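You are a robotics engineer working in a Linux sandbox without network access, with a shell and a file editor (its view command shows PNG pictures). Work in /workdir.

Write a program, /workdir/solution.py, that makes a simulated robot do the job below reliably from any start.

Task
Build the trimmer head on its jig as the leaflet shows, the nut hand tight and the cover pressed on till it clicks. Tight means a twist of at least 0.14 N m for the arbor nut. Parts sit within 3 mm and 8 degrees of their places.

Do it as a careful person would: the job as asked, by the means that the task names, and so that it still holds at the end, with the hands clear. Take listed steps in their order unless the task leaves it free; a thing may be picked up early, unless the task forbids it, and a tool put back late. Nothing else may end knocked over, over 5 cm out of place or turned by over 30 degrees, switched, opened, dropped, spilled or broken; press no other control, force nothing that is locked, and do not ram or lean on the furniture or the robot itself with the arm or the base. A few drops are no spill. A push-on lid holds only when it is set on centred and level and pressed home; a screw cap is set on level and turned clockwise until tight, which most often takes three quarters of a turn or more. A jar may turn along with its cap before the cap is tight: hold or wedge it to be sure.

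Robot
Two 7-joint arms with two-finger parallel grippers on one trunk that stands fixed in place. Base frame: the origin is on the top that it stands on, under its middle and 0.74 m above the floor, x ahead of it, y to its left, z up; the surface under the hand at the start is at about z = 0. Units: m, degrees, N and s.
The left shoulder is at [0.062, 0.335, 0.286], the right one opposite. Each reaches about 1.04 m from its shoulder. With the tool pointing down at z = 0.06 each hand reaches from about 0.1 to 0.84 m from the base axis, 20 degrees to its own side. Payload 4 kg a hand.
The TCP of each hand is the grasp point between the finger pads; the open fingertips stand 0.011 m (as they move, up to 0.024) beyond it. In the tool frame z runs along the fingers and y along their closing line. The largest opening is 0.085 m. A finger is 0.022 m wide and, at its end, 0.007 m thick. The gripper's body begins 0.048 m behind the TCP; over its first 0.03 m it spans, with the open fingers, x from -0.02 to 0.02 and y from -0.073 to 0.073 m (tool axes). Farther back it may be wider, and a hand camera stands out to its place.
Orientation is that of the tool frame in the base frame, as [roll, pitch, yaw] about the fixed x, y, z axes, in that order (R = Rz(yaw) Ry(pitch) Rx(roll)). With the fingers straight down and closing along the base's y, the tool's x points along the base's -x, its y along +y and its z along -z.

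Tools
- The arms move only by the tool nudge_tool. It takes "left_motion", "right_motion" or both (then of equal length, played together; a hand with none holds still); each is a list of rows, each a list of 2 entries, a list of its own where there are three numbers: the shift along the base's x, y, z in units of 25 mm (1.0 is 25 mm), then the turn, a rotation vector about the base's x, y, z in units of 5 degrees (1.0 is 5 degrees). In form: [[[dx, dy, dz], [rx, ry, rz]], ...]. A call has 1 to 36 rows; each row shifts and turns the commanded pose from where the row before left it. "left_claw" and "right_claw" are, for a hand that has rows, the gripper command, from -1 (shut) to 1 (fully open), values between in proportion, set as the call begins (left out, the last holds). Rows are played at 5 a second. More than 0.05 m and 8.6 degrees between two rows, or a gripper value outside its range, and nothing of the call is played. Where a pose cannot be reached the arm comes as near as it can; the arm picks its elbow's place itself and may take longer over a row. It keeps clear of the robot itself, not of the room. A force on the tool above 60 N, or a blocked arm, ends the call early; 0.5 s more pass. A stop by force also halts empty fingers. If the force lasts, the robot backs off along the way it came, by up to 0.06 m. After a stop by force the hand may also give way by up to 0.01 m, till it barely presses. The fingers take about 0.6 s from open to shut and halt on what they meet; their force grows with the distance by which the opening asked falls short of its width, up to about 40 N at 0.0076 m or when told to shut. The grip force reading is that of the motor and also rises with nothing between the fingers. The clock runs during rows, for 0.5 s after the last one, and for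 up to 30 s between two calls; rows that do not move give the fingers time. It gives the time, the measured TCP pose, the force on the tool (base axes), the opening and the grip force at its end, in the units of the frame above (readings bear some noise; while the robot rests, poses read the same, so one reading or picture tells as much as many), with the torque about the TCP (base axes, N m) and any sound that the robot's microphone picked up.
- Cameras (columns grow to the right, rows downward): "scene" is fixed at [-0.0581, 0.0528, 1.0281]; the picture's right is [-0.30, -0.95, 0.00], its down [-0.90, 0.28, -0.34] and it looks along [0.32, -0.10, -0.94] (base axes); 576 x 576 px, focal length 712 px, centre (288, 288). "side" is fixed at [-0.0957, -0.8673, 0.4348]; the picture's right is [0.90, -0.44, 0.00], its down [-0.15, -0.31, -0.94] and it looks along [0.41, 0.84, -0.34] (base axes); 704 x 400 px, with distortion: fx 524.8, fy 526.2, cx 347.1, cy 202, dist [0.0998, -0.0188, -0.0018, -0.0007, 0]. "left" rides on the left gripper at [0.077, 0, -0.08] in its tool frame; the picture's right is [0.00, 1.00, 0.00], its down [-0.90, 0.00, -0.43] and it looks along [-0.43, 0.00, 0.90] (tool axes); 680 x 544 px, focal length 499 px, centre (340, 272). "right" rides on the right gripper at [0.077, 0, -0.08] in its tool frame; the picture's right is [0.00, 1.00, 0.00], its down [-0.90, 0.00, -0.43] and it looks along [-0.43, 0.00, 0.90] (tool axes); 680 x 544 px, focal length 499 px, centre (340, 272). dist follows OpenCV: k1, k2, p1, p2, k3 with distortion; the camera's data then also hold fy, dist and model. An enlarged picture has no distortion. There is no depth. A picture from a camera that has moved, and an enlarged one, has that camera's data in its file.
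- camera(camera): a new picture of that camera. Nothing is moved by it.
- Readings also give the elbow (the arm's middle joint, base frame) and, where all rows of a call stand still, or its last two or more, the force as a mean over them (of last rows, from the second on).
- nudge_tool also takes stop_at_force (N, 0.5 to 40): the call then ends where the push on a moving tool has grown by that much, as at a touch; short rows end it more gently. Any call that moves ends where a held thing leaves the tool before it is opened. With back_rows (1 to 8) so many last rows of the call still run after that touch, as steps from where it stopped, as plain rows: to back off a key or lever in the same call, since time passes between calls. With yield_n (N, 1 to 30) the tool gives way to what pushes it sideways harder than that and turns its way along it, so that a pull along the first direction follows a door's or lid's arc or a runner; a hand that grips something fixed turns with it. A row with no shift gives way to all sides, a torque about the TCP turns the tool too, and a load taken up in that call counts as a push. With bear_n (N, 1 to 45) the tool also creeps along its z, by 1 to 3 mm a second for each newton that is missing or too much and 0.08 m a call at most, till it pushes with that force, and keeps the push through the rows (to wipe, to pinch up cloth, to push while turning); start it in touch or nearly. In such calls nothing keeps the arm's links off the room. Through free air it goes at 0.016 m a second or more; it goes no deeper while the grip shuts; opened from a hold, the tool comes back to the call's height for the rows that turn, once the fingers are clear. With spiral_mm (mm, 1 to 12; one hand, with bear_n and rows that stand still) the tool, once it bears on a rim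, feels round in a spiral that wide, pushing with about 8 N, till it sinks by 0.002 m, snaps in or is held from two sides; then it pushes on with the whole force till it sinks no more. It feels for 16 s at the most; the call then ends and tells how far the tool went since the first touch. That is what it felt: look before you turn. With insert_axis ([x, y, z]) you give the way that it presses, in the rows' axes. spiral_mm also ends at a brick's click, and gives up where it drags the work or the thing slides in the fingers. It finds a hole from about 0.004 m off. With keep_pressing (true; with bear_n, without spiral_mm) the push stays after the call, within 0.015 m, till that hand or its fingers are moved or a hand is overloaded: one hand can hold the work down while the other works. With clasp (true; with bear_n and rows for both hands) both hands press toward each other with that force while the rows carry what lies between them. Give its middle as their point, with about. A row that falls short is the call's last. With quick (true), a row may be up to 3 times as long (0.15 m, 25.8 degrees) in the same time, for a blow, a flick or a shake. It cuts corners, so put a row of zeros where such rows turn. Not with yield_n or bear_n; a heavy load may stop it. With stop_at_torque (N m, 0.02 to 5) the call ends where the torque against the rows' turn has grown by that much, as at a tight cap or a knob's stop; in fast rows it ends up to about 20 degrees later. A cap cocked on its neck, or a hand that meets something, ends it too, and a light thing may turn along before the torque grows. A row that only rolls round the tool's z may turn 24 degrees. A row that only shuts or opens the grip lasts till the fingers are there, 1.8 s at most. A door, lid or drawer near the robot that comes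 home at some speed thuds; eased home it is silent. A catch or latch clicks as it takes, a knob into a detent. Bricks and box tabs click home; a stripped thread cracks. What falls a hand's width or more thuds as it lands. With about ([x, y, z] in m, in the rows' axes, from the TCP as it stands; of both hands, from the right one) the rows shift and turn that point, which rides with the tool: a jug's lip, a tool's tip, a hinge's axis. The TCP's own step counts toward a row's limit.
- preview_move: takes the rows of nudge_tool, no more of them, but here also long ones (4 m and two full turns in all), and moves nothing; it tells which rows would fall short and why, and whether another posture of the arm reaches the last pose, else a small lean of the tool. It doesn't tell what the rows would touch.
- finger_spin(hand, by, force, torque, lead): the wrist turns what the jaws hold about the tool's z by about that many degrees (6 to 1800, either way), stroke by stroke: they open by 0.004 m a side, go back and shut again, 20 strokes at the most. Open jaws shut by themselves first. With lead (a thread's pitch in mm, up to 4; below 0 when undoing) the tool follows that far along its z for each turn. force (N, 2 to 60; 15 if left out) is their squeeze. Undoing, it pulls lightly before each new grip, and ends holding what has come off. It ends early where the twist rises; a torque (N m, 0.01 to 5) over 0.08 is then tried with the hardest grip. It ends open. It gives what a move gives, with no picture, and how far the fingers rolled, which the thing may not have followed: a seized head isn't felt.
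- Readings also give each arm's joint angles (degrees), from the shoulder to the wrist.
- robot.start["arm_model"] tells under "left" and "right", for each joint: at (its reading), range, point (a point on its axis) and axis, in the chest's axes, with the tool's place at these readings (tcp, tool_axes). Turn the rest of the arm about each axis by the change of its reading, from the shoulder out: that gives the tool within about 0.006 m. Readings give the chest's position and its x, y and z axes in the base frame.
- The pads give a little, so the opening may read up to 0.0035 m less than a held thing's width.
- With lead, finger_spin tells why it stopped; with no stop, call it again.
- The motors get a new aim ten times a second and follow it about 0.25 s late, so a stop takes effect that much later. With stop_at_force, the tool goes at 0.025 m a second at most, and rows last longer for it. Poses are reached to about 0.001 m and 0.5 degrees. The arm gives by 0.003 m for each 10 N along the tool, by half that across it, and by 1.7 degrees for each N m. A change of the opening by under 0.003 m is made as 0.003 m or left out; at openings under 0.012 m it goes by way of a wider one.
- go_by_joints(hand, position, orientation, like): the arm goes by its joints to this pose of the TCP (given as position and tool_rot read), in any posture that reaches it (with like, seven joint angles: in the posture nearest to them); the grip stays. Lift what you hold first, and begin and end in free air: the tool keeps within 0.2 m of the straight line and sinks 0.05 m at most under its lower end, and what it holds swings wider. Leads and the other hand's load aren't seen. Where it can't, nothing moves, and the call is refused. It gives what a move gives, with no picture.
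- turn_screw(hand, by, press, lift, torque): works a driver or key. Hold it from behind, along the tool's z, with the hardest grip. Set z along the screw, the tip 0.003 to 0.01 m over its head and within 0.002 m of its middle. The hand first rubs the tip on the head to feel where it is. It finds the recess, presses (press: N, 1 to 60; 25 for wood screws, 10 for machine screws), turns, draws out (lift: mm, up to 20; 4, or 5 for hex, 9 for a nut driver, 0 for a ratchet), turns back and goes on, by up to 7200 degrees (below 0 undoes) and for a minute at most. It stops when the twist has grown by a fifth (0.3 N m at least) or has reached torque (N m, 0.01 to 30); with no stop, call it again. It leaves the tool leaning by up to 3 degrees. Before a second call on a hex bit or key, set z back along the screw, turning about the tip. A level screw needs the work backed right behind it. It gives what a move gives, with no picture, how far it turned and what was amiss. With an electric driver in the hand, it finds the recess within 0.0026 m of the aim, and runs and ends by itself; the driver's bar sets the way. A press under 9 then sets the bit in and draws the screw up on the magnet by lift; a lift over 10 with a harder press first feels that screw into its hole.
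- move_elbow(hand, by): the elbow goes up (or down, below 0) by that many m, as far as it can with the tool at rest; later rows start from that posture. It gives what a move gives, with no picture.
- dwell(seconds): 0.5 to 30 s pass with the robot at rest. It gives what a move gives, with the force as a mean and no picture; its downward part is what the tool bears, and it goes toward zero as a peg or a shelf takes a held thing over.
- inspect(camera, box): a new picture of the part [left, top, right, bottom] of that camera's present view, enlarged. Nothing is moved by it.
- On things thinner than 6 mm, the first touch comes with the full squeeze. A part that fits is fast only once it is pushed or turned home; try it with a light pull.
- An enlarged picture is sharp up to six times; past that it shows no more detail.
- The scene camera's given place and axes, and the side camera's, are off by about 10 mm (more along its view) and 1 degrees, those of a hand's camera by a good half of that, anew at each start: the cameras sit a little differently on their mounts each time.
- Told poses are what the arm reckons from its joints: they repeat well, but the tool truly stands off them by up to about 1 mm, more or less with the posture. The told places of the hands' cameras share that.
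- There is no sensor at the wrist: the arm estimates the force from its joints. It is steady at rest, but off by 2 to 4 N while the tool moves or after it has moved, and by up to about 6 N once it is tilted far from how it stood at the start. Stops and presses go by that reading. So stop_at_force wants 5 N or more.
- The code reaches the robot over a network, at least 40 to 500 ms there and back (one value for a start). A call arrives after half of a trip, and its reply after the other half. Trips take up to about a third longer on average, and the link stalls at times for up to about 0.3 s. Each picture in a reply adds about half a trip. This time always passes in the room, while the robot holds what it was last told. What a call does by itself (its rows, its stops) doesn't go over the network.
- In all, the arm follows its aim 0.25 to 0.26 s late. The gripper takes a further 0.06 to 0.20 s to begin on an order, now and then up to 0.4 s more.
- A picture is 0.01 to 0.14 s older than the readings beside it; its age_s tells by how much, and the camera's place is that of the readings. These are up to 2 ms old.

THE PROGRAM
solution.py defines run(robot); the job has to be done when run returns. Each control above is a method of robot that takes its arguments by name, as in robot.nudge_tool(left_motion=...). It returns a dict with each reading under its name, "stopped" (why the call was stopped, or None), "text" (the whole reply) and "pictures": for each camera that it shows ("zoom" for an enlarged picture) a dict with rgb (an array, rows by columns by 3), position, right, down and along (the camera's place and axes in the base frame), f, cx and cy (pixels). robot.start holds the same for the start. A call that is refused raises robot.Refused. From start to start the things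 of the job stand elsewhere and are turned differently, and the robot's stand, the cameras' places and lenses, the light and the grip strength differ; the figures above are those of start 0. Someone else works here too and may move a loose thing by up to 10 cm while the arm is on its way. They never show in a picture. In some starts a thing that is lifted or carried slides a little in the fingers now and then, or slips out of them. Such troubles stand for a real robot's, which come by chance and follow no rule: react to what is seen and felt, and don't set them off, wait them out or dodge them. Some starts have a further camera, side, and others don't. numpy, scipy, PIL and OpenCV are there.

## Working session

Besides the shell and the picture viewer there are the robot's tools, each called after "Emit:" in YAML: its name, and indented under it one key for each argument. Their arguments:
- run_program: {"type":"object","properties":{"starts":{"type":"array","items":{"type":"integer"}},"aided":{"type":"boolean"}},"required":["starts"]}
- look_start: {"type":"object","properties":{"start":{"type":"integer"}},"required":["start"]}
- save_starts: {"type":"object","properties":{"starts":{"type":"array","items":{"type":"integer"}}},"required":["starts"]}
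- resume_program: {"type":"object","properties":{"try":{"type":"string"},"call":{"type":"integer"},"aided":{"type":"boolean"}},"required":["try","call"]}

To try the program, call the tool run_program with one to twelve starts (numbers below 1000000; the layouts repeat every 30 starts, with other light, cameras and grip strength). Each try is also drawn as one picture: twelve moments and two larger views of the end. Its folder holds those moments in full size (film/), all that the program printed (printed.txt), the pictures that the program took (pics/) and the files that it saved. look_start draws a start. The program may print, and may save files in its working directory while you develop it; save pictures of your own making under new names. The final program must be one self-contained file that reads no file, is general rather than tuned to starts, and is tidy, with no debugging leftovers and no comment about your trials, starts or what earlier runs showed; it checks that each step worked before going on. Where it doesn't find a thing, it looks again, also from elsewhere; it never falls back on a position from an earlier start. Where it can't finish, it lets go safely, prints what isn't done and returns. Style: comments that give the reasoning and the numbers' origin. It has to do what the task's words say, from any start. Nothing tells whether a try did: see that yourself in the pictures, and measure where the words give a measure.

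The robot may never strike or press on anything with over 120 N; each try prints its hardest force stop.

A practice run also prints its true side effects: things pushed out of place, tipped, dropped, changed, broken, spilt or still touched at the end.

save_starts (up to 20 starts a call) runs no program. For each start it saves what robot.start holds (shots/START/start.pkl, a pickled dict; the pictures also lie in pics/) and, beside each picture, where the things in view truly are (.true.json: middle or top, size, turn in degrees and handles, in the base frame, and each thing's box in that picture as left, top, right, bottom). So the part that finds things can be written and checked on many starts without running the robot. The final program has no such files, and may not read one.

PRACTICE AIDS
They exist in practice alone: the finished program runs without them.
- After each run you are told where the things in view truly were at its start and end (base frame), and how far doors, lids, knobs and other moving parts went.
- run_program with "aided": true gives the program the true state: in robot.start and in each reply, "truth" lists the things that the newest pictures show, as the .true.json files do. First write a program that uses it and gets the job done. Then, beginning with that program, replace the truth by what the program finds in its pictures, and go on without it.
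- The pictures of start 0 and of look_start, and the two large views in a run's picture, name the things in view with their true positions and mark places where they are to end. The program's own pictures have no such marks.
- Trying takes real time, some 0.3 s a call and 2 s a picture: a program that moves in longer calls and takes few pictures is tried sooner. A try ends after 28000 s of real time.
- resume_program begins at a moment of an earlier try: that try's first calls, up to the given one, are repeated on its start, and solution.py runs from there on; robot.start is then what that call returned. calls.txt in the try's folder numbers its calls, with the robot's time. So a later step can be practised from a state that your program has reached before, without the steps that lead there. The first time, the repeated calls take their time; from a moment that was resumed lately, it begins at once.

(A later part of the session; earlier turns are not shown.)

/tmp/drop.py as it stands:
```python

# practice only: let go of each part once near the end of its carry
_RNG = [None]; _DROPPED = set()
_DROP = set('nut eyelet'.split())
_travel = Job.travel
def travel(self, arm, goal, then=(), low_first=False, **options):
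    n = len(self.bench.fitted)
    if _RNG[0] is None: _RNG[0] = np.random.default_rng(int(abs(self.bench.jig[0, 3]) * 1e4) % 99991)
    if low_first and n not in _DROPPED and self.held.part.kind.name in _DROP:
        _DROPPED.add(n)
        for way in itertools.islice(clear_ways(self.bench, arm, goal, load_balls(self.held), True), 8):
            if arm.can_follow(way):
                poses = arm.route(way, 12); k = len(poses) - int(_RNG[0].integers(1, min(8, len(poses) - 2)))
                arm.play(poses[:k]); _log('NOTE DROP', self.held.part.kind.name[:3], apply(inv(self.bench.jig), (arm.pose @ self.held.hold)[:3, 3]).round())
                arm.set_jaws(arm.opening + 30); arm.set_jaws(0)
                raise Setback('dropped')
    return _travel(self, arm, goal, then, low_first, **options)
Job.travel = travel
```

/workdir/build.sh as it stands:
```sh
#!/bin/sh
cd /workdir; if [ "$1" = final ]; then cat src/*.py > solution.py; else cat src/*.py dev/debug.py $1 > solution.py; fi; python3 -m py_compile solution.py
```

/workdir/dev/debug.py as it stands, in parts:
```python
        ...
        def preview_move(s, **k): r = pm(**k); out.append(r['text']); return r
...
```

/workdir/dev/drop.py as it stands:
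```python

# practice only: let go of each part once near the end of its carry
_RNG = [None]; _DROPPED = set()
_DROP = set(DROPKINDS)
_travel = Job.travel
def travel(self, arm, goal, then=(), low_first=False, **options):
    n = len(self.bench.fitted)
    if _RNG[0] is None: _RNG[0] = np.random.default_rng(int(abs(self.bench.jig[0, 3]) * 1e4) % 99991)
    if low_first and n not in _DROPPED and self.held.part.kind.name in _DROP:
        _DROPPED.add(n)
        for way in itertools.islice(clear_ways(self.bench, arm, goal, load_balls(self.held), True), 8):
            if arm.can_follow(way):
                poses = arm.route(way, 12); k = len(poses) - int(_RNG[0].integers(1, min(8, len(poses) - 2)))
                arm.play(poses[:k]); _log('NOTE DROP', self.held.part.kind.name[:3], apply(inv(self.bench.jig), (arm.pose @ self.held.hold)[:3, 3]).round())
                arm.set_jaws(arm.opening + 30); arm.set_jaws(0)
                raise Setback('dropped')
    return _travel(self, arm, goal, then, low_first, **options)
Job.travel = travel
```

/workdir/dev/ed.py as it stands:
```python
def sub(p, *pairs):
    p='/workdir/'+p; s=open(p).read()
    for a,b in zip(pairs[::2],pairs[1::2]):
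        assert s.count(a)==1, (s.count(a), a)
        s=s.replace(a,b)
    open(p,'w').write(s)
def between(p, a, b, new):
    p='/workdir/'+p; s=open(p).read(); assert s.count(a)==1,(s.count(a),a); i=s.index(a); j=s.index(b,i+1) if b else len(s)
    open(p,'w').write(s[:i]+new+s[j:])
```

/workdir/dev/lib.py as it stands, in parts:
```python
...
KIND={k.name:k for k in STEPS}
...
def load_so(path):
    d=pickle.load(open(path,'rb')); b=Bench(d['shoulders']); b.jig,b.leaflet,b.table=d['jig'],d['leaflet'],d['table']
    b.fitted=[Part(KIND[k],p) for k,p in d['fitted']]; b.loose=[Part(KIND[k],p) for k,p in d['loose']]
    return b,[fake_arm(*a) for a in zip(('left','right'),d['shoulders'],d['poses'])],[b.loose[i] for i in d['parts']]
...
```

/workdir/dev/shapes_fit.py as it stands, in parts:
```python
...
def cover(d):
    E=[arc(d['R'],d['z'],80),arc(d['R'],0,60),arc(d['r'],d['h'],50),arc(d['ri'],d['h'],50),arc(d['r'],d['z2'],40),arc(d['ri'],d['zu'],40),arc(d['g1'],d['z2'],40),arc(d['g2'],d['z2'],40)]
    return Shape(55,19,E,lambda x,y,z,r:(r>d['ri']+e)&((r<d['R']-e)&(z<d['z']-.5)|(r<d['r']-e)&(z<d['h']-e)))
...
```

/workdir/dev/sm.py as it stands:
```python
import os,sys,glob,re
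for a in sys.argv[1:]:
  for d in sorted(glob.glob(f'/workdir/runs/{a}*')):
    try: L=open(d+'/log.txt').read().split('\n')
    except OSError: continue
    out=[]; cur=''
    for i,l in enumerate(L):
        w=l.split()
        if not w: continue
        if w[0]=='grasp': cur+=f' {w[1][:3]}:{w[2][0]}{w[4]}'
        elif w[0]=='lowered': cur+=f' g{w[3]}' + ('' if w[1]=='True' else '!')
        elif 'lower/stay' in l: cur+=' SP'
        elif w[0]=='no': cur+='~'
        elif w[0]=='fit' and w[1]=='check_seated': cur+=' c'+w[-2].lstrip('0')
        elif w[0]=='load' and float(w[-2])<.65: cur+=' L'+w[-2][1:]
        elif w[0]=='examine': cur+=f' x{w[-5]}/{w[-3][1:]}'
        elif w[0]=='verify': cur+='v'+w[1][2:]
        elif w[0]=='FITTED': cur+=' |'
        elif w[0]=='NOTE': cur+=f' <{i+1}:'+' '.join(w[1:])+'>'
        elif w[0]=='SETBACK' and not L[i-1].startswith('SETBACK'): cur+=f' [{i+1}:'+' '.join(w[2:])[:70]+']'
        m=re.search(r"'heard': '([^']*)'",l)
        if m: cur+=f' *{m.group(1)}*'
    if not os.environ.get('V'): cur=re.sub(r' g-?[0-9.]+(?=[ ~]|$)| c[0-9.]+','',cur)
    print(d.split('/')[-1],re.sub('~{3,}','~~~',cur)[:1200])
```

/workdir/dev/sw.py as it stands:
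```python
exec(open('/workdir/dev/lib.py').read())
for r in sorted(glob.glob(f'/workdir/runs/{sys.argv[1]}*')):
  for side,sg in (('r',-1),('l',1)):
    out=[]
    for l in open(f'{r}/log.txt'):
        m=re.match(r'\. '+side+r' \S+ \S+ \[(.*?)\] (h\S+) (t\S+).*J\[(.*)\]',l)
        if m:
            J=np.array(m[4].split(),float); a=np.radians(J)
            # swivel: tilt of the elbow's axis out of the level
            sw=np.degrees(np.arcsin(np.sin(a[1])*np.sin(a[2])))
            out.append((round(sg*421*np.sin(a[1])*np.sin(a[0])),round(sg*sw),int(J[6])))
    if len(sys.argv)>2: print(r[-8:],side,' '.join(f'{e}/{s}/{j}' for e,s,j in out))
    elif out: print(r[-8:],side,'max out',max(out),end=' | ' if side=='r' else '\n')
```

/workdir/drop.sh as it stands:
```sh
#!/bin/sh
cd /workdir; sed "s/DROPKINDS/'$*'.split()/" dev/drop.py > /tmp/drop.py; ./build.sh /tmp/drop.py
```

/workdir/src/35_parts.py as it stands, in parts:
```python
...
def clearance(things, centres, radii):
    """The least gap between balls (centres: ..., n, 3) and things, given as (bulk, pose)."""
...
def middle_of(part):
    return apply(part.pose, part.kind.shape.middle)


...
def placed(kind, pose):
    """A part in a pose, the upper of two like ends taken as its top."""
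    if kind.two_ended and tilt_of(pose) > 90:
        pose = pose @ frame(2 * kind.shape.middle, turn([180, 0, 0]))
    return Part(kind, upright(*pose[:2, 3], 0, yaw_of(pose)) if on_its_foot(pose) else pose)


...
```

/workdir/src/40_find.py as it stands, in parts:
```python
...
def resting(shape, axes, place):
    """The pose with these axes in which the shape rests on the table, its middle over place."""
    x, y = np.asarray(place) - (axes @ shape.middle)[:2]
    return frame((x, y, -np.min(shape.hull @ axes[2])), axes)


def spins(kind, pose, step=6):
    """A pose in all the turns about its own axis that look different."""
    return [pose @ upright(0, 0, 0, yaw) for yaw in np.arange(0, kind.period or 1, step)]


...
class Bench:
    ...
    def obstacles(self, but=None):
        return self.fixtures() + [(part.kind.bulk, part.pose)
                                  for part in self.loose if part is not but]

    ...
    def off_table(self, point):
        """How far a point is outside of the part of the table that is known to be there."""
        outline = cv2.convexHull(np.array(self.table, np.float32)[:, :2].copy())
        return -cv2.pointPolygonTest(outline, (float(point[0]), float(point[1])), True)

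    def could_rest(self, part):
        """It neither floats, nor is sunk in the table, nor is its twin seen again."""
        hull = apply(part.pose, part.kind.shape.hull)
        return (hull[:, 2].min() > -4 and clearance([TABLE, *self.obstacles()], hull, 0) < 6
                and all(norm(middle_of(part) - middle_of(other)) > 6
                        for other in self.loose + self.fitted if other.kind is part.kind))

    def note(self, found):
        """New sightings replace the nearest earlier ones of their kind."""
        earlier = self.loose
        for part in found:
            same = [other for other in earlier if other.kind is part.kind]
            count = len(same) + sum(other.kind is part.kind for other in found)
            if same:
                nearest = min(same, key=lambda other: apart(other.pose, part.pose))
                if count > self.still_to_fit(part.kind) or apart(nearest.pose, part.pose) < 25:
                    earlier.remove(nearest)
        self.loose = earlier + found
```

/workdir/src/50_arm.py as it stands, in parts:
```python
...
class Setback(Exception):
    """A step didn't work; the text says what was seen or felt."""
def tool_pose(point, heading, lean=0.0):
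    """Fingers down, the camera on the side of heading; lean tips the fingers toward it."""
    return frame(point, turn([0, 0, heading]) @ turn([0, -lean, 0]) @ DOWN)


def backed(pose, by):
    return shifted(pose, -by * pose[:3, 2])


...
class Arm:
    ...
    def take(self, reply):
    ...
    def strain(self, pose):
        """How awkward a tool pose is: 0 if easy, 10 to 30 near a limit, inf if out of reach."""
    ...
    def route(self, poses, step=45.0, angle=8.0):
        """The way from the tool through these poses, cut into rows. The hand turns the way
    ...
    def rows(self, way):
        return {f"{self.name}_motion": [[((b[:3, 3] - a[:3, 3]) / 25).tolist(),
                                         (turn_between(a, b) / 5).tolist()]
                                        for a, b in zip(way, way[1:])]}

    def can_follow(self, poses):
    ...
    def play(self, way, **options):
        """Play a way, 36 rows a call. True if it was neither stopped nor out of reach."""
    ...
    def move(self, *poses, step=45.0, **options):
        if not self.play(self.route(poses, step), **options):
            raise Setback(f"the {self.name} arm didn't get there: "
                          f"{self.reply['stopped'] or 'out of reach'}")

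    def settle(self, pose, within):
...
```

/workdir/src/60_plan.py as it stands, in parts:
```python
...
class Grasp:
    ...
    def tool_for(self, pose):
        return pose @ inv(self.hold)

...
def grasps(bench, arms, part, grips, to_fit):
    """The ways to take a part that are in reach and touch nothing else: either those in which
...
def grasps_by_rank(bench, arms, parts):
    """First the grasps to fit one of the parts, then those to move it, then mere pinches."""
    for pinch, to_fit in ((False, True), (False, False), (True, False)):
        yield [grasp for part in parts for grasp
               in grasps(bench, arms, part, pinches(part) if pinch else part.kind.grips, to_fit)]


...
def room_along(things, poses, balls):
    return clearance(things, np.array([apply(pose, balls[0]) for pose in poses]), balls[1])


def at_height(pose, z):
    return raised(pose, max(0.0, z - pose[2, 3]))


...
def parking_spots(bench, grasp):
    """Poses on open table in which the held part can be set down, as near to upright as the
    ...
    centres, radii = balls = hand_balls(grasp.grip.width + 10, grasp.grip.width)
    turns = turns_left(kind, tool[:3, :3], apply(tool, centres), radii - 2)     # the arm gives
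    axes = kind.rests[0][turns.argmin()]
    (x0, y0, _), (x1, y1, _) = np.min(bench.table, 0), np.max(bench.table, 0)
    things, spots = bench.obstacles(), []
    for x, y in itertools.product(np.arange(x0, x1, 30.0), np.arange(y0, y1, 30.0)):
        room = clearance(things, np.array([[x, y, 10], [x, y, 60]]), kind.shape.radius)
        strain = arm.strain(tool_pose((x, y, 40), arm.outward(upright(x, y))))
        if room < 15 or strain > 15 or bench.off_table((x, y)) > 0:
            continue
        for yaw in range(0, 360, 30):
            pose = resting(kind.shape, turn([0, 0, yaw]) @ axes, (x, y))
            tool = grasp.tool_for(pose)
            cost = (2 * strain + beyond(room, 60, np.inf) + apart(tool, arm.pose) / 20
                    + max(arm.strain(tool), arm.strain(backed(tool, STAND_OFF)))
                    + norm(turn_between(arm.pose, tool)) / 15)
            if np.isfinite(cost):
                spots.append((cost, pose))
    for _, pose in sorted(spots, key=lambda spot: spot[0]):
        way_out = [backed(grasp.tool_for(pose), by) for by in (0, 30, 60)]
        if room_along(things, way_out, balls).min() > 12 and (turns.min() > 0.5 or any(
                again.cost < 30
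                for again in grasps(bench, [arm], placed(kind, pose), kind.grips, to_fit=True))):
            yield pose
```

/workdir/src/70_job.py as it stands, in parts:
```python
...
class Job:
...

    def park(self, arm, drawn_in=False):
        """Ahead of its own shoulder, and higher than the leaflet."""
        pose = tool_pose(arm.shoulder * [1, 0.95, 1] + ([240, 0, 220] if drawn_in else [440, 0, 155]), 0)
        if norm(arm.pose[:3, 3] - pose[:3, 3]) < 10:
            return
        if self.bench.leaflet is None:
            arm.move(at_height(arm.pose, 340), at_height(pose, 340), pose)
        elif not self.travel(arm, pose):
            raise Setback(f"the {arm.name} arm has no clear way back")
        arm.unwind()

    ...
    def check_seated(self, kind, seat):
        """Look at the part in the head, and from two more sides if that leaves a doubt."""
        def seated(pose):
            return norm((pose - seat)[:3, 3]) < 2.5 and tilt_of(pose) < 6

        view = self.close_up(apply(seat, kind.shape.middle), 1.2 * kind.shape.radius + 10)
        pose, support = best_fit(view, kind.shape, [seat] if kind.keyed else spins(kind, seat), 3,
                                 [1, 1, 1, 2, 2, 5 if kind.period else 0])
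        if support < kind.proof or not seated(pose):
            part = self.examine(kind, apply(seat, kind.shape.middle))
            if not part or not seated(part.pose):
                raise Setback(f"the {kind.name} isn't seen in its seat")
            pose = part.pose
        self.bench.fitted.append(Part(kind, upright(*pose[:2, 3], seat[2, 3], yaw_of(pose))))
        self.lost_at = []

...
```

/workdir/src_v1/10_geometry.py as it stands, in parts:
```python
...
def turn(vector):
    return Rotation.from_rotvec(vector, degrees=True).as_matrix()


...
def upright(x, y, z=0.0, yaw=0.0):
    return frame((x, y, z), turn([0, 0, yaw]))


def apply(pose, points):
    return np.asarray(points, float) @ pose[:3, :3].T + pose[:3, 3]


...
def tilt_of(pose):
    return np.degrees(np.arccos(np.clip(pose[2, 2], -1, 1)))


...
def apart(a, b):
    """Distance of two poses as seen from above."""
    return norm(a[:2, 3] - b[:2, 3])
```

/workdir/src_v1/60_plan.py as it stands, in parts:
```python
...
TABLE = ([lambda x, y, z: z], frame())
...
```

```bash
cd /workdir && sed -n '203,219p' runs/032_start18/log.txt | cut -c1-130; echo; sed -n '207,222p' runs/032_start23/log.txt | cut -c1-130; echo; grep -B7 -A7 "False gap" runs/032_start15/log.txt | cut -c1-130
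```

```text
. l 502.0 settle/move [353.8 99.2 132.1] h-60 t1 F [-2. -0. 2.] w23.9
. l 502.8 settle/move [352.3 98.5 132.1] h-60 t1 F [-1. 0. 0.] w23.9
. l 503.5 settle/move [352.6 99.7 132.7] h-59 t1 F [-1. -1. 0.] w23.9
. l 506.0 lower/feel [352.8 100.1 119.9] h-59 t1 F [-3. -1. 1.] w23.9 {'stopped': 'touch'}
. l 516.1 lower/stay [356.6 101.5 101. ] h-60 t2 F [-3. 1. 3.] w23.9 {'stopped': 'stopped in row 3 (left hand): it sank and bears 
lowered True gap -0.6 [2.4 1.6]
. l 518.1 push_home/stay [356.6 101.1 100.9] h-60 t1 F [-5. 2. 11.] w23.9
. l 520.0 set_jaws/stay [356.4 101. 100.9] h-60 t1 F [-2. 0. 2.] w33.6
. l 520.8 fit/let_go [357.1 102.5 140.4] h-60 t2 F [-2. -2. -3.] w33.6
fit check_seated spool [356.5 100.2 52.7 0.2 0.4 0.7] 0.78 #39
. l 523.2 travel/move [353.9 138.2 181.3] h-90 t20 F [-2. -3. -1.] w84.8 J[ -2 14 -22 123 -21 40 87]
. l 526.3 travel/move [387.4 79.8 181.4] h-30 t20 F [-2. -2. 1.] w84.8 J[36 35 1 84 -2 80 -5]
examine spool [353.5 98.9 71.2] -> [356. 100.3 58.6] tilt 180 5s 0.95 #40 #41
. l 533.9 travel/move [352.9 58.4 181.2] h-90 t20 F [-2. -1. 0.] w84.8 J[ 44 32 -12 92 18 74 27]
verify 0.72 #42
SETBACK add the spool isn't seen in its seat
. l 536.5 travel/move [ 161.7 -104. 177.6] h-60 t20 F [-0. -0. 1.] w84.8 J[ 78 17 -4 118 19 28 -38]

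load [ -0.6 -0.2 -28.3 -0.4 0.4 -30.4] 0.88 #39
seat [-0.1 -0.1 0. 0. 0. -0. ]
. r 614.4 settle/move [550.3 -5. 121.4] h30 t1 F [-1. 1. 0.] w44.0 {'hardest press of base,': '35 N'}
. r 617.2 lower/feel [550.5 -4.6 109.9] h30 t0 F [0. 1. 0.] w44.0 {'stopped': 'touch', 'hardest press of base,': '35 N'}
lowered True gap 4.9 [0.6 0.3]
. r 619.7 push_home/stay [550.9 -4.2 105.1] h30 t1 F [-1. -0. 10.] w44.0 {'hardest press of base,': '35 N'}
. r 622.1 push_home/stay [551.7 -3.6 102.1] h30 t1 F [-5. -4. 24.] w44.0 {'hardest press of base,': '35 N'}
. r 624.4 set_jaws/stay [551.7 -3.5 102.2] h30 t1 F [0. 1. 0.] w54.0 {'hardest press of base,': '35 N'}
. r 625.6 fit/let_go [549.1 -5.4 129.4] h30 t0 F [ 0. 2. -0.] w54.0 {'hardest press of base,': '35 N'}
fit check_seated knob [552.2 -3.6 75.9 -0.3 -0.9 -0.4] 0.75 #40
. r 629.0 travel/move [521.9 -21.2 180.7] h30 t20 F [ 0. 2. -1.] w84.7 {'hardest press of base,': '35 N'} J[ 22 29 -19 98 20 35 -2
. r 634.7 travel/move [548.7 -4.7 185.7] h150 t0 F [-0. -1. -2.] w84.7 {'hardest press of base,': '35 N'} J[ 13 52 -49 63 37 80 94
examine knob [549.6 -5.3 90.7] -> [551.6 -3.8 89.1] tilt 0 7s 0.70 #41 #42
. r 650.0 travel/move [548.9 -4.6 186.7] h-90 t0 F [-1. 2. 0.] w84.7 {'hardest press of base,': '35 N'} J[ 37 43 6 65 -5 72 -121]
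verify 0.84 #43
SETBACK add the knob isn't seen in its seat

load [ 0.5 0.1 -29. -0.4 0.1 -0.1] 0.82 #24
. r 425.0 travel/move [353.3 -52.3 124.5] h-0 t1 F [-0. 1. 0.] w7.2 J[ 50 26 9 111 -6 43 -37]
load [ 0.4 0.1 -29. -0.4 0.1 -0.1] 0.82 #25
seat [ 0.2 -0.6 0. 0. 0. -0.2]
. r 426.9 settle/move [354.8 -53.1 112.6] h-0 t1 F [-0. 0. 0.] w7.2
. r 429.9 lower/feel [355. -52.3 96.5] h-0 t0 F [-0. 1. 1.] w7.2 {'stopped': 'touch'}
. r 437.8 lower/stay [354.9 -53.4 96.5] h0 t1 F [-0. 2. 1.] w7.2 {'stopped': 'stopped in row 3 (right hand): it sank and bears aga
lowered False gap 2.5 [0.4 0.1]
. r 438.7 fit/move [355. -53. 126.7] h0 t1 F [0. 0. 0.] w7.2
. r 439.6 fit/move [354.4 -53.1 123.9] h0 t0 F [0. 0. 0.] w7.2
load [ 0.4 0.1 -31. -0.4 -0. -0.2] 0.82 #26
seat [-0.3 -0.4 0. 0. 0. 0.1]
. r 441.4 settle/move [354.2 -53.4 114.4] h-0 t1 F [-0. -0. 0.] w7.2
. r 442.2 settle/move [354.3 -53.1 115.6] h-0 t1 F [-1. -0. -0.] w7.2
. r 443.1 settle/move [353.7 -52.2 114.2] h0 t0 F [0. 1. 0.] w7.2
```

```bash
cd /workdir && cat > /tmp/e.py <<'E'
exec(open('dev/ed.py').read())
between('src/70_job.py','    def park(self','        if norm(arm.pose[:3, 3] - pose','''    def park(self, arm, drawn_in=False):
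        """Ahead of its own shoulder, and higher than the leaflet. The elbow tends outward, so the
        hand stays farther in on a side where the wall behind the jig may be."""
        jig, (x, y, z) = self.bench.jig, arm.shoulder
        by_wall = jig is None or jig[1, 0] * np.sign(y) > 0.5
        pose = tool_pose((x + 240, 0.95 * y, z + 220) if drawn_in
                         else (x + 440, (0.7 if by_wall else 0.95) * y, z + 155), 0)
''')
sub('src/70_job.py','''            return norm((pose - seat)[:3, 3]) < 2.5 and tilt_of(pose) < 6
''','''            # At its full depth a part is guided sideways; spool and knob at last by the cover.
            return abs((pose - seat)[2, 3]) < 2.5 and apart(pose, seat) < 5 and tilt_of(pose) < 6
''','else spins(kind, seat), 3,','else spins(kind, seat), 4,')
sub('src/50_arm.py','''            raise Setback(f"the {self.name} arm didn't get there: "
                          f"{self.reply['stopped'] or 'out of reach'}")
''','''            why = self.reply["stopped"] or "out of reach"
            if "blocked" in why:    # the higher the elbow, the less it stands out sideways
                self.take(self.robot.move_elbow(hand=self.name, by=0.2))
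            raise Setback(f"the {self.name} arm didn't get there: {why}")
''')
between('src/60_plan.py','    for _, pose in sorted(spots','\n\n\n','''    # The next grasp has to be an easy one that leaves a turn less to do, at 100 for each.
    left = round(turns.min())
    for _, pose in sorted(spots, key=lambda spot: spot[0])[:200]:
        way_out = [backed(grasp.tool_for(pose), by) for by in (0, 30, 60)]
        if room_along(things, way_out, balls).min() > 12 and any(
                again.cost < (100 * left + 75 if left else 30)
                for again in grasps(bench, [arm], placed(kind, pose), kind.grips, not left)):
            yield pose''')
sub('src/60_plan.py','''        if room < 15 or strain > 15 or bench.off_table((x, y)) > 0:
''','''        if (room < 15 or strain > 15 or bench.off_table((x, y)) > 0
                or apart(upright(x, y), grasp.part.pose) < 50):
''')
between('src/40_find.py','    def could_rest(','    def note(','''    def could_rest(self, part):
        """It neither floats, nor is sunk into something, nor is its twin seen again."""
        things, hull = [TABLE, *self.obstacles()], apply(part.pose, part.kind.shape.hull)
        around = hull[:, None, None] + 4 * np.vstack([np.eye(3), -np.eye(3)])[:, None]
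        return (clearance(things, hull, 0) < 6 and clearance(things, around, 0).any(1).all()
                and all(norm(middle_of(part) - middle_of(other)) > 6
                        for other in self.loose + self.fitted if other.kind is part.kind))

''')
E
python3 /tmp/e.py; tail -c 300 src/60_plan.py; cat > /tmp/t.py <<'E'
exec(open('dev/lib.py').read())
b,arms,parts=load_so(sorted(glob.glob('runs/032_start20/so*.pkl'))[8])
for name,rests in (('eyelet',(1,2)),('nut',(1,)),('spring',(1,)),('spool',(1,-1)),('knob',(1,-1)),('housing',(1,4,-1)),('cover',(-1,))):
 for r in rests:
  k=KIND[name]; b.loose=[p for p in b.loose if p not in parts]; parts=[placed(k,resting(k.shape,turn([0,0,31])@k.rests[0][r],(215,20)))]; b.loose+=parts
  t=time.time(); print(name,r,end=': ')
  for i in range(4):
    gs=next((g for g in grasps_by_rank(b,arms,parts) if g),None)
    if not gs: print('no grasp',end=''); break
    g=min(gs,key=lambda g:g.cost); print(f'{g.cost:.0f} w{g.grip.width:.0f} t{180-tilt_of(g.tool):.0f}',end=' ')
    if g.fits: break
    b.loose.remove(g.part); g.arm.pose=g.tool
    pose=next(parking_spots(b,g),None)
    if pose is None: print('no spot',end=''); break
    parts=[placed(k,pose)]; b.loose+=parts; print(pose[:2,3].round(),f'tilt{tilt_of(parts[0].pose):.0f} ->',end=' ')
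  print(f' {time.time()-t:.0f}s',flush=True)
E
timeout 550 python3 /tmp/t.py
```

```text
ed(grasp.tool_for(pose), by) for by in (0, 30, 60)]
        if room_along(things, way_out, balls).min() > 12 and any(
                again.cost < (100 * left + 75 if left else 30)
                for again in grasps(bench, [arm], placed(kind, pose), kind.grips, not left)):
            yield pose


eyelet 1: 127 w7 t30 [446. 189.] tilt0 -> 8 w7 t0  3s
eyelet 2: 211 w18 t0 [172. -28.] tilt90 -> 168 w18 t60 [236.  39.] tilt0 -> 8 w7 t0  43s
nut 1: 125 w22 t30 [446. 189.] tilt0 -> 7 w19 t0  5s
spring 1: 114 w34 t30 [446. 189.] tilt0 -> 4 w34 t0  10s
spool 1: 118 w82 t30 [446. 159.] tilt0 -> 8 w24 t0  10s
spool -1: 214 w82 t30 [424. 174.] tilt90 -> 134 w82 t33 [176. -21.] tilt0 -> 8 w24 t0  53s
knob 1: 123 w44 t46 [446. 189.] tilt0 -> 4 w44 t0  16s
knob -1: 209 w54 t15 [422. 148.] tilt106 -> 144 w44 t48 [476. 189.] tilt0 -> 4 w44 t0  66s
housing 1: 167 w5 t60 [416. 189.] tilt0 -> 4 w5 t0  4s
housing 4: 130 w5 t30 [416. 189.] tilt0 -> 4 w5 t0  6s
housing -1: no grasp 31s
cover -1: no grasp 19s
```

```bash
cd /workdir && sed -i "s/        m=re.search(r\"'heard'/        if 'hardest press' in l and 'PRESS' not in cur: cur+=f' PRESS@{i+1}'\n        m=re.search(r\"'heard'/" dev/sm.py && ./drop.sh spring spool knob cover
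```

```text
(no output)
```

Emit:
run_program:
  starts: [29,10,5,12,19,7]

```text
start 29: the program crashed; ended at 76 s after 45 calls; force stops 0; side effects: none; picture: runs/033_start29/film.png
truly, at the start (base frame, m): head housing middle [0.588, 0.136, 0.018], turned 97.0 degrees; line eyelet middle [0.284, -0.032, 0.008], turned -155.0 degrees; line eyelet middle [0.563, 0.034, 0.008], turned -37.0 degrees; head spring middle [0.646, 0.014, 0.012], turned -114.0 degrees; wound spool middle [0.422, -0.125, 0.018], turned -88.0 degrees; bump knob middle [0.244, 0.202, 0.014], turned -45.0 degrees; arbor nut middle [0.292, 0.119, 0.008], turned -138.0 degrees; head cover middle [0.226, -0.129, 0.01], turned -170.0 degrees; leaflet middle [0.528, -0.299, 0.133], turned -175.0 degrees
truly, at the end (base frame, m): head housing middle [0.588, 0.136, 0.018], turned 97.0 degrees; line eyelet middle [0.284, -0.032, 0.008], turned -155.0 degrees; line eyelet middle [0.563, 0.034, 0.008], turned -37.0 degrees; head spring middle [0.646, 0.014, 0.012], turned -114.0 degrees; wound spool middle [0.422, -0.125, 0.018], turned -88.0 degrees; bump knob middle [0.244, 0.202, 0.014], turned -45.0 degrees; arbor nut middle [0.292, 0.119, 0.008], turned -138.0 degrees; head cover middle [0.226, -0.129, 0.01], turned -170.0 degrees; leaflet middle [0.528, -0.299, 0.133], turned -175.0 degrees
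Trying again, as the right arm didn't get there: stopped in row 9 (right hand): the arm was blocked (upper arm on something outside); the commanded pose is now the measured one.
Traceback (most recent call last):
  File "solution.py", line 1939, in run
    job.build()
    ~~~~~~~~~^^
  File "solution.py", line 1918, in build
    self.persist(self.get_bearings, 2)
    ~~~~~~~~~~~~^^^^^^^^^^^^^^^^^^^^^^
  File "solution.py", line 1911, in persist
    return action()
  File "solution.py", line 1548, in get_bearings
    bench.leaflet = find_leaflet(scenes[-1], bench.jig)
                                 ~~~~~~^^^^
IndexError: list index out of range

start 10: the program ran to its end; ended at 2147 s after 1454 calls; force stops 0; side effects: pressed on bay wall north with the arm or base; picture: runs/033_start10/film.png
truly, at the start (base frame, m): head housing middle [0.888, 0.041, 0.018], turned -106.0 degrees; line eyelet middle [0.474, 0.223, 0.008], turned -19.0 degrees; line eyelet middle [0.519, 0.13, 0.008], turned 176.0 degrees; head spring middle [0.775, 0.18, 0.012], turned -76.0 degrees; wound spool middle [0.651, 0.093, 0.018], turned -27.0 degrees; bump knob middle [0.421, 0.003, 0.014], turned -50.0 degrees; arbor nut middle [0.66, -0.124, 0.008], turned 26.0 degrees; head cover middle [0.32, 0.233, 0.01], turned -101.0 degrees; leaflet middle [0.719, -0.287, 0.133], turned 169.0 degrees
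truly, at the end (base frame, m): head housing middle [0.55, -0.005, 0.063], turned 0.0 degrees; line eyelet middle [0.598, -0.005, 0.073], turned 0.0 degrees; line eyelet middle [0.503, -0.005, 0.073], turned 180.0 degrees; head spring middle [0.55, 0.027, 0.066], turned -3.0 degrees; wound spool middle [0.651, 0.093, 0.018], turned -27.0 degrees; bump knob middle [0.421, 0.003, 0.014], turned -50.0 degrees; arbor nut middle [0.55, -0.005, 0.061], turned 26.0 degrees; head cover middle [0.32, 0.233, 0.01], turned -101.0 degrees; leaflet middle [0.719, -0.287, 0.133], turned 169.0 degrees
Trying again, as dropped.
Trying again, as the spring is nowhere to be seen.
Trying again, as the spring is nowhere to be seen.
Trying again, as the spring is nowhere to be seen.
Trying again, as the spring is nowhere to be seen.
Trying again, as the right arm didn't get there: stopped in row 11 (right hand): the arm was blocked (upper arm on something outside); the commanded pose is now the measured one.
Trying again, as the right arm didn't get there: stopped in row 3 (right hand): the arm was blocked (upper arm on something outside); the commanded pose is now the measured one.
Trying again, as the spring is nowhere to be seen.
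Trying again, as the right arm didn't get there: stopped in row 16 (right hand): the arm was blocked (upper arm on something outside); the commanded pose is now the measured one.
Stopped, as the right arm didn't get there: stopped in row 6 (right hand): the arm was blocked (upper arm on something outside); the commanded pose is now the measured one. Not fitted: spring, spool, knob, cover.

start 5: the program crashed; ended at 72 s after 45 calls; force stops 0; side effects: none; picture: runs/033_start5/film.png
truly, at the start (base frame, m): head housing middle [0.588, 0.052, 0.018], turned -29.0 degrees; line eyelet middle [0.141, -0.134, 0.008], turned 65.0 degrees; line eyelet middle [0.486, 0.187, 0.008], turned -40.0 degrees; head spring middle [0.667, 0.17, 0.012], turned -48.0 degrees; wound spool middle [0.222, -0.069, 0.018], turned 92.0 degrees; bump knob middle [0.351, 0.084, 0.014], turned 104.0 degrees; arbor nut middle [0.527, -0.172, 0.008], turned -112.0 degrees; head cover middle [0.199, 0.196, 0.01], turned -137.0 degrees; leaflet middle [0.522, -0.331, 0.133], turned -180.0 degrees
truly, at the end (base frame, m): head housing middle [0.588, 0.052, 0.018], turned -29.0 degrees; line eyelet middle [0.141, -0.134, 0.008], turned 65.0 degrees; line eyelet middle [0.486, 0.187, 0.008], turned -40.0 degrees; head spring middle [0.667, 0.17, 0.012], turned -48.0 degrees; wound spool middle [0.222, -0.069, 0.018], turned 92.0 degrees; bump knob middle [0.351, 0.084, 0.014], turned 104.0 degrees; arbor nut middle [0.527, -0.172, 0.008], turned -112.0 degrees; head cover middle [0.199, 0.196, 0.01], turned -137.0 degrees; leaflet middle [0.522, -0.331, 0.133], turned -180.0 degrees
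Trying again, as the right arm didn't get there: stopped in row 10 (right hand): the arm was blocked; the commanded pose is now the measured one.
Traceback (most recent call last):
  File "solution.py", line 1939, in run
    job.build()
    ~~~~~~~~~^^
  File "solution.py", line 1918, in build
    self.persist(self.get_bearings, 2)
    ~~~~~~~~~~~~^^^^^^^^^^^^^^^^^^^^^^
  File "solution.py", line 1911, in persist
    return action()
  File "solution.py", line 1548, in get_bearings
    bench.leaflet = find_leaflet(scenes[-1], bench.jig)
                                 ~~~~~~^^^^
IndexError: list index out of range

start 12: the program ran to its end; ended at 1518 s after 754 calls; force stops 0; side effects: none; picture: runs/033_start12/film.png
truly, at the start (base frame, m): head housing middle [0.296, 0.287, 0.018], turned 114.0 degrees; line eyelet middle [0.124, -0.088, 0.008], turned 95.0 degrees; line eyelet middle [0.387, 0.052, 0.008], turned -15.0 degrees; head spring middle [0.152, 0.332, 0.012], turned -122.0 degrees; wound spool middle [0.135, 0.117, 0.018], turned 120.0 degrees; bump knob middle [0.308, -0.021, 0.014], turned -106.0 degrees; arbor nut middle [0.37, -0.009, 0.008], turned 113.0 degrees; head cover middle [0.293, -0.217, 0.01], turned -76.0 degrees; leaflet middle [0.588, 0.064, 0.133], turned -102.0 degrees
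truly, at the end (base frame, m): head housing middle [0.305, 0.1, 0.063], turned 90.0 degrees; line eyelet middle [0.305, 0.052, 0.073], turned 90.0 degrees; line eyelet middle [0.304, 0.148, 0.073], turned -90.0 degrees; head spring middle [0.304, 0.1, 0.061], turned -124.0 degrees; wound spool middle [0.304, 0.1, 0.071], turned -81.0 degrees; bump knob middle [0.305, 0.1, 0.091], turned 58.0 degrees; arbor nut middle [0.305, 0.1, 0.061], turned 117.0 degrees; head cover middle [0.289, -0.095, 0.01], turned 67.0 degrees; leaflet middle [0.588, 0.064, 0.133], turned -102.0 degrees
Trying again, as the part has slipped from the left hand.
Trying again, as dropped.
Trying again, as the right arm has no clear way back.
Trying again, as the part has slipped from the right hand.
Trying again, as dropped.
Trying again, as dropped.
Trying again, as no hand can get at the cover.
Trying again, as no hand can get at the cover.
Trying again, as no hand can get at the cover.
Trying again, as no hand can get at the cover.
Trying again, as no hand can get at the cover.
Trying again, as no hand can get at the cover.
Trying again, as no hand can get at the cover.
Trying again, as no hand can get at the cover.
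Stopped, as no hand can get at the cover. Not fitted: cover.

start 19: the program ran to its end; ended at 1025 s after 584 calls; force stops 0; side effects: none; picture: runs/033_start19/film.png
truly, at the start (base frame, m): head housing middle [0.678, -0.126, 0.018], turned 119.0 degrees; line eyelet middle [0.387, 0.019, 0.008], turned 42.0 degrees; line eyelet middle [0.444, -0.033, 0.008], turned 37.0 degrees; head spring middle [0.671, 0.202, 0.012], turned -157.0 degrees; wound spool middle [0.568, 0.154, 0.018], turned 159.0 degrees; bump knob middle [0.459, 0.116, 0.014], turned -120.0 degrees; arbor nut middle [0.675, 0.259, 0.008], turned -168.0 degrees; head cover middle [0.174, -0.106, 0.01], turned 160.0 degrees; leaflet middle [0.67, -0.326, 0.133], turned -179.0 degrees
truly, at the end (base frame, m): head housing middle [0.55, -0.004, 0.063], turned -179.0 degrees; line eyelet middle [0.503, -0.005, 0.073], turned 2.0 degrees; line eyelet middle [0.598, -0.003, 0.073], turned 1.0 degrees; head spring middle [0.566, 0.024, 0.066], turned 151.0 degrees; wound spool middle [0.568, 0.154, 0.018], turned 159.0 degrees; bump knob middle [0.459, 0.116, 0.014], turned -120.0 degrees; arbor nut middle [0.55, -0.005, 0.061], turned -169.0 degrees; head cover middle [0.174, -0.106, 0.01], turned 160.0 degrees
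Trying again, as the spring is no longer under the hand.
Trying again, as dropped.
Trying again, as the right arm didn't get there: stopped in row 13 (right hand): the arm was blocked (upper arm on something outside); the commanded pose is now the measured one.
Trying again, as the right arm didn't get there: stopped in row 13 (right hand): the arm was blocked (upper arm on something outside); the commanded pose is now the measured one.
Trying again, as the right arm didn't get there: stopped in row 14 (right hand): the arm was blocked (upper arm on something outside); the commanded pose is now the measured one.
Trying again, as the right arm didn't get there: stopped in row 13 (right hand): the arm was blocked (upper arm on something outside); the commanded pose is now the measured one.
Trying again, as the right arm didn't get there: stopped in row 2 (right hand): the arm was blocked; the commanded pose is now the measured one.
Trying again, as the right arm didn't get there: stopped in row 13 (right hand): the arm was blocked (upper arm on something outside); the commanded pose is now the measured one.
Trying again, as the right arm didn't get there: stopped in row 13 (right hand): the arm was blocked (upper arm on something outside); the commanded pose is now the measured one.
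Stopped, as the right arm didn't get there: stopped in row 13 (right hand): the arm was blocked (upper arm on something outside); the commanded pose is now the measured one. Not fitted: spring, spool, knob, cover.

start 7: the program ran to its end; ended at 1992 s after 1001 calls; force stops 0; side effects: none; picture: runs/033_start7/film.png
truly, at the start (base frame, m): head housing middle [0.349, 0.227, 0.018], turned -32.0 degrees; line eyelet middle [0.441, -0.135, 0.008], turned 91.0 degrees; line eyelet middle [0.098, -0.058, 0.008], turned 135.0 degrees; head spring middle [0.149, 0.24, 0.012], turned -145.0 degrees; wound spool middle [0.167, -0.236, 0.018], turned 59.0 degrees; bump knob middle [0.247, 0.055, 0.014], turned -107.0 degrees; arbor nut middle [0.112, -0.003, 0.008], turned 47.0 degrees; head cover middle [0.427, -0.332, 0.01], turned -114.0 degrees; leaflet middle [0.617, 0.117, 0.133], turned -83.0 degrees
truly, at the end (base frame, m): head housing middle [0.355, 0.0, 0.063], turned -90.0 degrees; line eyelet middle [0.355, -0.048, 0.073], turned 91.0 degrees; line eyelet middle [0.355, 0.047, 0.073], turned -90.0 degrees; head spring middle [0.355, 0.0, 0.061], turned 133.0 degrees; wound spool middle [0.355, 0.0, 0.071], turned 63.0 degrees; bump knob middle [0.356, -0.001, 0.091], turned -119.0 degrees; arbor nut middle [0.355, 0.0, 0.061], turned 57.0 degrees; head cover middle [0.453, -0.246, 0.01], turned -148.0 degrees; leaflet middle [0.617, 0.117, 0.133], turned -83.0 degrees
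Trying again, as the part has slipped from the right hand.
Trying again, as dropped.
Trying again, as the spring is no longer under the hand.
Trying again, as dropped.
Trying again, as the left arm has no clear way back.
Trying again, as the left arm has no clear way back.
Trying again, as the left arm has no clear way back.
Trying again, as the left arm has no clear way back.
Trying again, as the left arm has no clear way back.
Trying again, as the left arm has no clear way back.
Trying again, as dropped.
Trying again, as dropped.
Trying again, as no hand can get at the cover.
Trying again, as no hand can get at the cover.
Trying again, as no hand can get at the cover.
Trying again, as no hand can get at the cover.
Trying again, as no hand can get at the cover.
Trying again, as no hand can get at the cover.
Trying again, as no hand can get at the cover.
Trying again, as no hand can get at the cover.
Stopped, as no hand can get at the cover. Not fitted: cover.
```

```bash
cd /workdir; python3 dev/sm.py 033; python3 dev/sw.py 033
```

```text
033_start10  hou:l138 hou:l5 | nut:r7 | eye:r8 | eye:l8 | spr:l109 spr:l4 <171:DROP spr [-11. 1. 122.]> [174:dropped] x70/.45 x83/.75v42v25v31 x68/.48v28 x77/.59v27v31v20 x96/.39 x85/.01 x95/.66v07 x86/.60v22v08v12 x70/.47v38v04v22 [268:the spring is nowhere to be seen] x70/.47 x82/.74v50v40v33 x86/.47v29 x67/.50v21 x80/.52v33v24v29 x96/.41 x97/.46v33v11v24 x86/.65v12 x95/.57v33v18v03 x93/.33 x69/.49v32v08v13 [375:the spring is nowhere to be seen] x67/.46 x83/.72v38v38v36 x68/.47v23 x99/.58v32v19v38 x98/.00 x84/.01 x73/.40 x94/.56v37v11v09 x69/.49v31v09v14 [468:the spring is nowhere to be seen]~~~ x92/.45~~~ x94/.68v42v45v37 x67/.45v26 x99/.59v14v20v42 x67/.51v30v28v28 x84/.00 x90/.52v15 x85/.61v37v13v06 x69/.45v29v02v14 [667:the spring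 is nowhere to be seen] x70/.47v08v23v02 x101/.80v36v45v31 x86/.42 PRESS@694 [696:the right arm didn't get there: stopped in row 11 (right hand): the ar] x96/.74v38v30v34 x88/.46 [720:the right arm didn't get there: stopped in row 3 (right hand): the arm] x83/.66v47v40v30 x68/.45v18 x99/.53v30v15v36 x84/.38v35v40v28 x83/.42 x68/.46 x93/.40v21v08v16 x70/.54v07 x94/.56v31v12v12 x69/.49v33v07v17 [833:the spring is nowhere to be seen]~~~ x105/.39~~~ x96/.72v49v37v49
033_start12  hou:r6 L.60 L.63 | nut:l7 [53:the part has slipped from the left hand] nut:l7 | eye:l8 | eye:l108 eye:l8 | spr:r115 spr:r5 <179:DROP spr [ 1. 0. 123.]> [182:dropped] x84/.60v16v25v65 spr:r230 x96/.63v20v30v32 x87/.50v45v50v64~~~ [229:the right arm has no clear way back] spr:l141 x103/.64v25v08v18 x96/.68v65 spr:l125 x96/.51v15v21v17 x88/.53v11~~~v49 x14/.82 x176/.90v81 spr:r22 | spo:r11 [332:the part has slipped from the right hand] x179/.91v95 spo:r215 x85/.13 x90/.10 x90/.72v92 spo:l123 spo:l8 | kno:l4 <428:DROP kno [ 2. -56. 103.]> [431:dropped] x1/.86v89 kno:l5 | cov:l8 <479:DROP cov [ -2. -35. 154.]> [482:dropped] x179/.68v73 [494:no hand can get at the cover] x179/.69v78 [503:no hand can get at the cover] x179/.64v78 [512:no hand can get at the cover] x179/.73v76 [521:no hand can get at the cover] x179/.70v80 [530:no hand can get at the cover] x179/.70v79 [539:no hand can get at the cover] x180/.80v52 [548:no hand can get at the cover] x180/.73v75 [557:no hand can get at the cover] x179/.71v82 [566:no hand can get at the cover]
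033_start19  hou:r4 | nut:l7 | eye:l7 | eye:l27 | spr:l4 [127:the spring is no longer under the hand] spr:l4 <143:DROP spr [-11. 6. 123.]> [146:dropped] x95/.42 x80/.68v68 spr:l185 x80/.44 x90/.64v38v21v41 PRESS@187 [188:the right arm didn't get there: stopped in row 13 (right hand): the ar] x91/.25 x100/.79v65 spr:l179 x94/.50 x90/.80v34v41v44 [231:the right arm didn't get there: stopped in row 13 (right hand): the ar] x48/.36 x80/.67v30v38v30 [259:the right arm didn't get there: stopped in row 14 (right hand): the ar] x97/.43 x92/.77v38v45v42 [287:the right arm didn't get there: stopped in row 13 (right hand): the ar] [290:the right arm didn't get there: stopped in row 2 (right hand): the arm] x88/.33 x94/.81v42v46v49 [318:the right arm didn't get there: stopped in row 13 (right hand): the ar] x88/.27 x93/.83v44v42v58 [346:the right arm didn't get there: stopped in row 13 (right hand): the ar] x89/.35 x80/.73v62v43v27 [374:the right arm didn't get there: stopped in row 13 (right hand): the ar]
033_start29 
033_start5 
033_start7  hou:r4 | nut:r113 [54:the part has slipped from the right hand] nut:r112 nut:r8 | eye:r8 | eye:l117 eye:l8 |~~~ spr:r36 <182:DROP spr [-17. 17. 122.]> [185:dropped] x83/.82v71 spr:l138 [203:the spring is no longer under the hand] x83/.82v66 spr:r146 spr:r4 SP | spo:l32 <272:DROP spo [-15. -17. 96.]> [275:dropped] x175/.76v39v34v31 x173/.90v33v38v38 x61/.11 x58/.19~~~ x44/.46v17 [324:the left arm has no clear way back] x175/.71v05v30v28 x175/.78 x173/.88v33v29v30 x125/.10 x80/.39v20 [362:the left arm has no clear way back] x173/.81 x173/.88v30v33v34 x98/.07 x80/.45v19 [391:the left arm has no clear way back] x173/.86v11v10v35 x173/.86v34v31v38 x70/.09 x80/.43v25 [426:the left arm has no clear way back] x175/.69v23v21v14 x173/.85v34v35v32 x81/.06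 x80/.44v19 [461:the left arm has no clear way back] x174/.57v18v11v25 x152/.35 x173/.86v36v28v40 x70/.04 x80/.43v27 [499:the left arm has no clear way back] x173/.81v22v12v28 x174/.78v88 spo:r11 | kno:l4 <557:DROP kno [-29. 15. 104.]> [560:dropped] x1/.76v76 kno:l5 | cov:r8 <608:DROP cov [ 7. -35. 156.]> [611:dropped] x179/.80v71 [623:no hand can get at the cover] x179/.78v74 [632:no hand can get at the cover] x179/.79v76 [641:no hand can g
_start10 r max out (58, 7, -44) | _start10 l max out (363, 45, -63)
_start12 r max out (78, 19, -17) | _start12 l max out (289, -8, -6)
_start19 r max out (48, -23, -12) | _start19 l max out (216, -12, 42)
_start29 r max out (56, 30, 40) | _start29 l max out (194, 10, -110)
3_start5 r max out (42, 24, 44) | 3_start5 l max out (149, -5, -124)
3_start7 r max out (122, 47, -40) | 3_start7 l max out (389, -58, 59)
```

```bash
cd /workdir && for s in 29 5 19 10; do grep -E "^\. r" runs/033_start$s/log.txt | grep -B1 -A1 blocked | head -7 | sed -E "s/\{.*(blocked).*\}/\1/; s/\{.*\}//; s/ F \[[^]]*\]//" | cut -c1-120; echo; done; cat > /tmp/x.py <<'E'

def run(robot):
    a=Arm(robot,'right')
    r=robot.preview_move(**a.rows(a.route([tool_pose((450,-200,400),0)],60,20)))
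    print({k:v for k,v in r.items() if k!='pictures'})
    import pickle; rng=np.random.default_rng(1); data=[]
    def rec(tag): data.append((tag,a.pose.copy(),np.array(a.reply['right_joint angles']),1000*np.array(a.reply['right_elbow'])))
    rec('start')
    for i in range(70):
        while True:
            p=tool_pose((rng.uniform(250,620),rng.uniform(-330,0),rng.uniform(340,380)),rng.uniform(-180,180),rng.choice([0,0,20,-20]))
            if a.strain(p)<25: break
        if i==0:
            l=Arm(robot,'left'); l.move(at_height(l.pose,360),tool_pose((400,330,450),0))
        if not a.can_follow([p]): continue
        way=a.route([p])
        if i%3==0:
            for k in range(0,len(way)-1,2): a.play(way[k:k+3]); rec('step')
        else: a.play(way); rec('move')
        if i%7==6: a.take(robot.move_elbow(hand='right',by=0.2)); rec('elbow')
    pickle.dump((data,robot.start['arm_model']['right'],a.shoulder),open('ik.pkl','wb'))
E
./build.sh /tmp/x.py
```

```text
. r 55.0 travel/move [449. -3.5 140.6] h161 t0 w85.3 J[ 5 56 -70 87 54 75 80]
. r 58.3 travel/move [ 392.9 -113.1 269.9] h103 t1 w85.3 blocked J[-15 31 -73 96 30 76 40]
. r 60.5 travel/move [ 393.3 -114.5 269.8] h103 t1 w85.3  J[ 4 18 -37 96 11 69 59]

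. r 51.9 travel/move [450.7 -4.7 140.3] h160 t0 w85.2 J[ 5 56 -69 87 53 75 80]
. r 55.9 travel/move [ 392.4 -118. 274.4] h102 t0 w85.2 blocked J[-13 26 -66 96 24 74 44]
. r 58.0 travel/move [ 392.3 -118. 274.2] h102 t0 w85.2  J[ 9 16 -29 96 8 70 61]

. r 512.5 travel/move [ 299.1 -320. 506.1] h-0 t0 w85.1 J[-48 -9 -37 76 -6 111 8]
. r 522.5 travel/move [ -92.5 -179.7 347.8] h26 t18 w85.1 blocked J[ 6 -70 -26 107 -31 118 -14]
. r 523.5 travel/move [ -89.2 -175.9 346.7] h25 t18 w85.1 blocked J[ 7 -70 -28 107 -31 117 -16]
. r 529.8 travel/move [513.7 70.2 214.4] h-30 t20 w85.1  J[-101 -65 -91 64 -53 85 -43]
--
. r 641.0 travel/move [ 300. -319.2 507. ] h-0 t0 w85.1  J[-22 -7 -18 76 -3 111 2]
. r 650.8 travel/move [ -77.2 -182.3 353. ] h25 t17 w85.1 blocked J[ 7 -68 -26 108 -29 116 -14]

. r 1658.6 travel/move [512.8 -92.9 86.5] h-90 t0 w85.2 J[ 60 53 59 92 -49 64 -79]
. r 1666.0 travel/move [ 348.8 -266.3 405.2] h-21 t2 w85.2 blocked J[ 82 -8 59 92 9 93 -44]
. r 1666.9 travel/move [ 351.8 -265.9 402.6] h-22 t1 w85.2  J[ 82 -8 60 92 8 92 -44]
--
. r 1725.2 park/unwind [ 372.9 -334.9 397.5] h-0 t1 w85.2  J[37 -1 38 91 0 91 1]
. r 1726.6 unwind/move [ 309.9 -320.8 489.3] h-1 t1 w85.2 blocked J[ 40 -10 29 80 5 107 -10]
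. r 1727.4 unwind/move [ 310.2 -321.3 489. ] h-1 t1 w85.2  J[ 40 -9 29 80 5 107 -10]
```

Emit:
run_program:
  starts: [2]

```text
start 2: the program ran to its end; ended at 409 s after 334 calls; force stops 0; side effects: none; picture: runs/034_start2/film.png
truly, at the start (base frame, m): head housing middle [0.341, 0.262, 0.018], turned -124.0 degrees; line eyelet middle [0.167, -0.006, 0.008], turned 33.0 degrees; line eyelet middle [0.504, -0.088, 0.008], turned -149.0 degrees; head spring middle [0.236, 0.043, 0.012], turned -61.0 degrees; wound spool middle [0.353, -0.079, 0.018], turned -81.0 degrees; bump knob middle [0.163, -0.139, 0.014], turned -27.0 degrees; arbor nut middle [0.271, 0.131, 0.008], turned -12.0 degrees; head cover middle [0.378, -0.218, 0.01], turned -114.0 degrees; leaflet middle [0.655, 0.049, 0.133], turned -93.0 degrees
truly, at the end (base frame, m): head housing middle [0.341, 0.262, 0.018], turned -124.0 degrees; line eyelet middle [0.167, -0.006, 0.008], turned 33.0 degrees; line eyelet middle [0.504, -0.088, 0.008], turned -149.0 degrees; head spring middle [0.236, 0.043, 0.012], turned -61.0 degrees; wound spool middle [0.353, -0.079, 0.018], turned -81.0 degrees; bump knob middle [0.163, -0.139, 0.014], turned -27.0 degrees; arbor nut middle [0.271, 0.131, 0.008], turned -12.0 degrees; head cover middle [0.378, -0.218, 0.01], turned -114.0 degrees
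{'stopped': None, 'text': 'every row is in reach', 'every row is in reach': ''}
```

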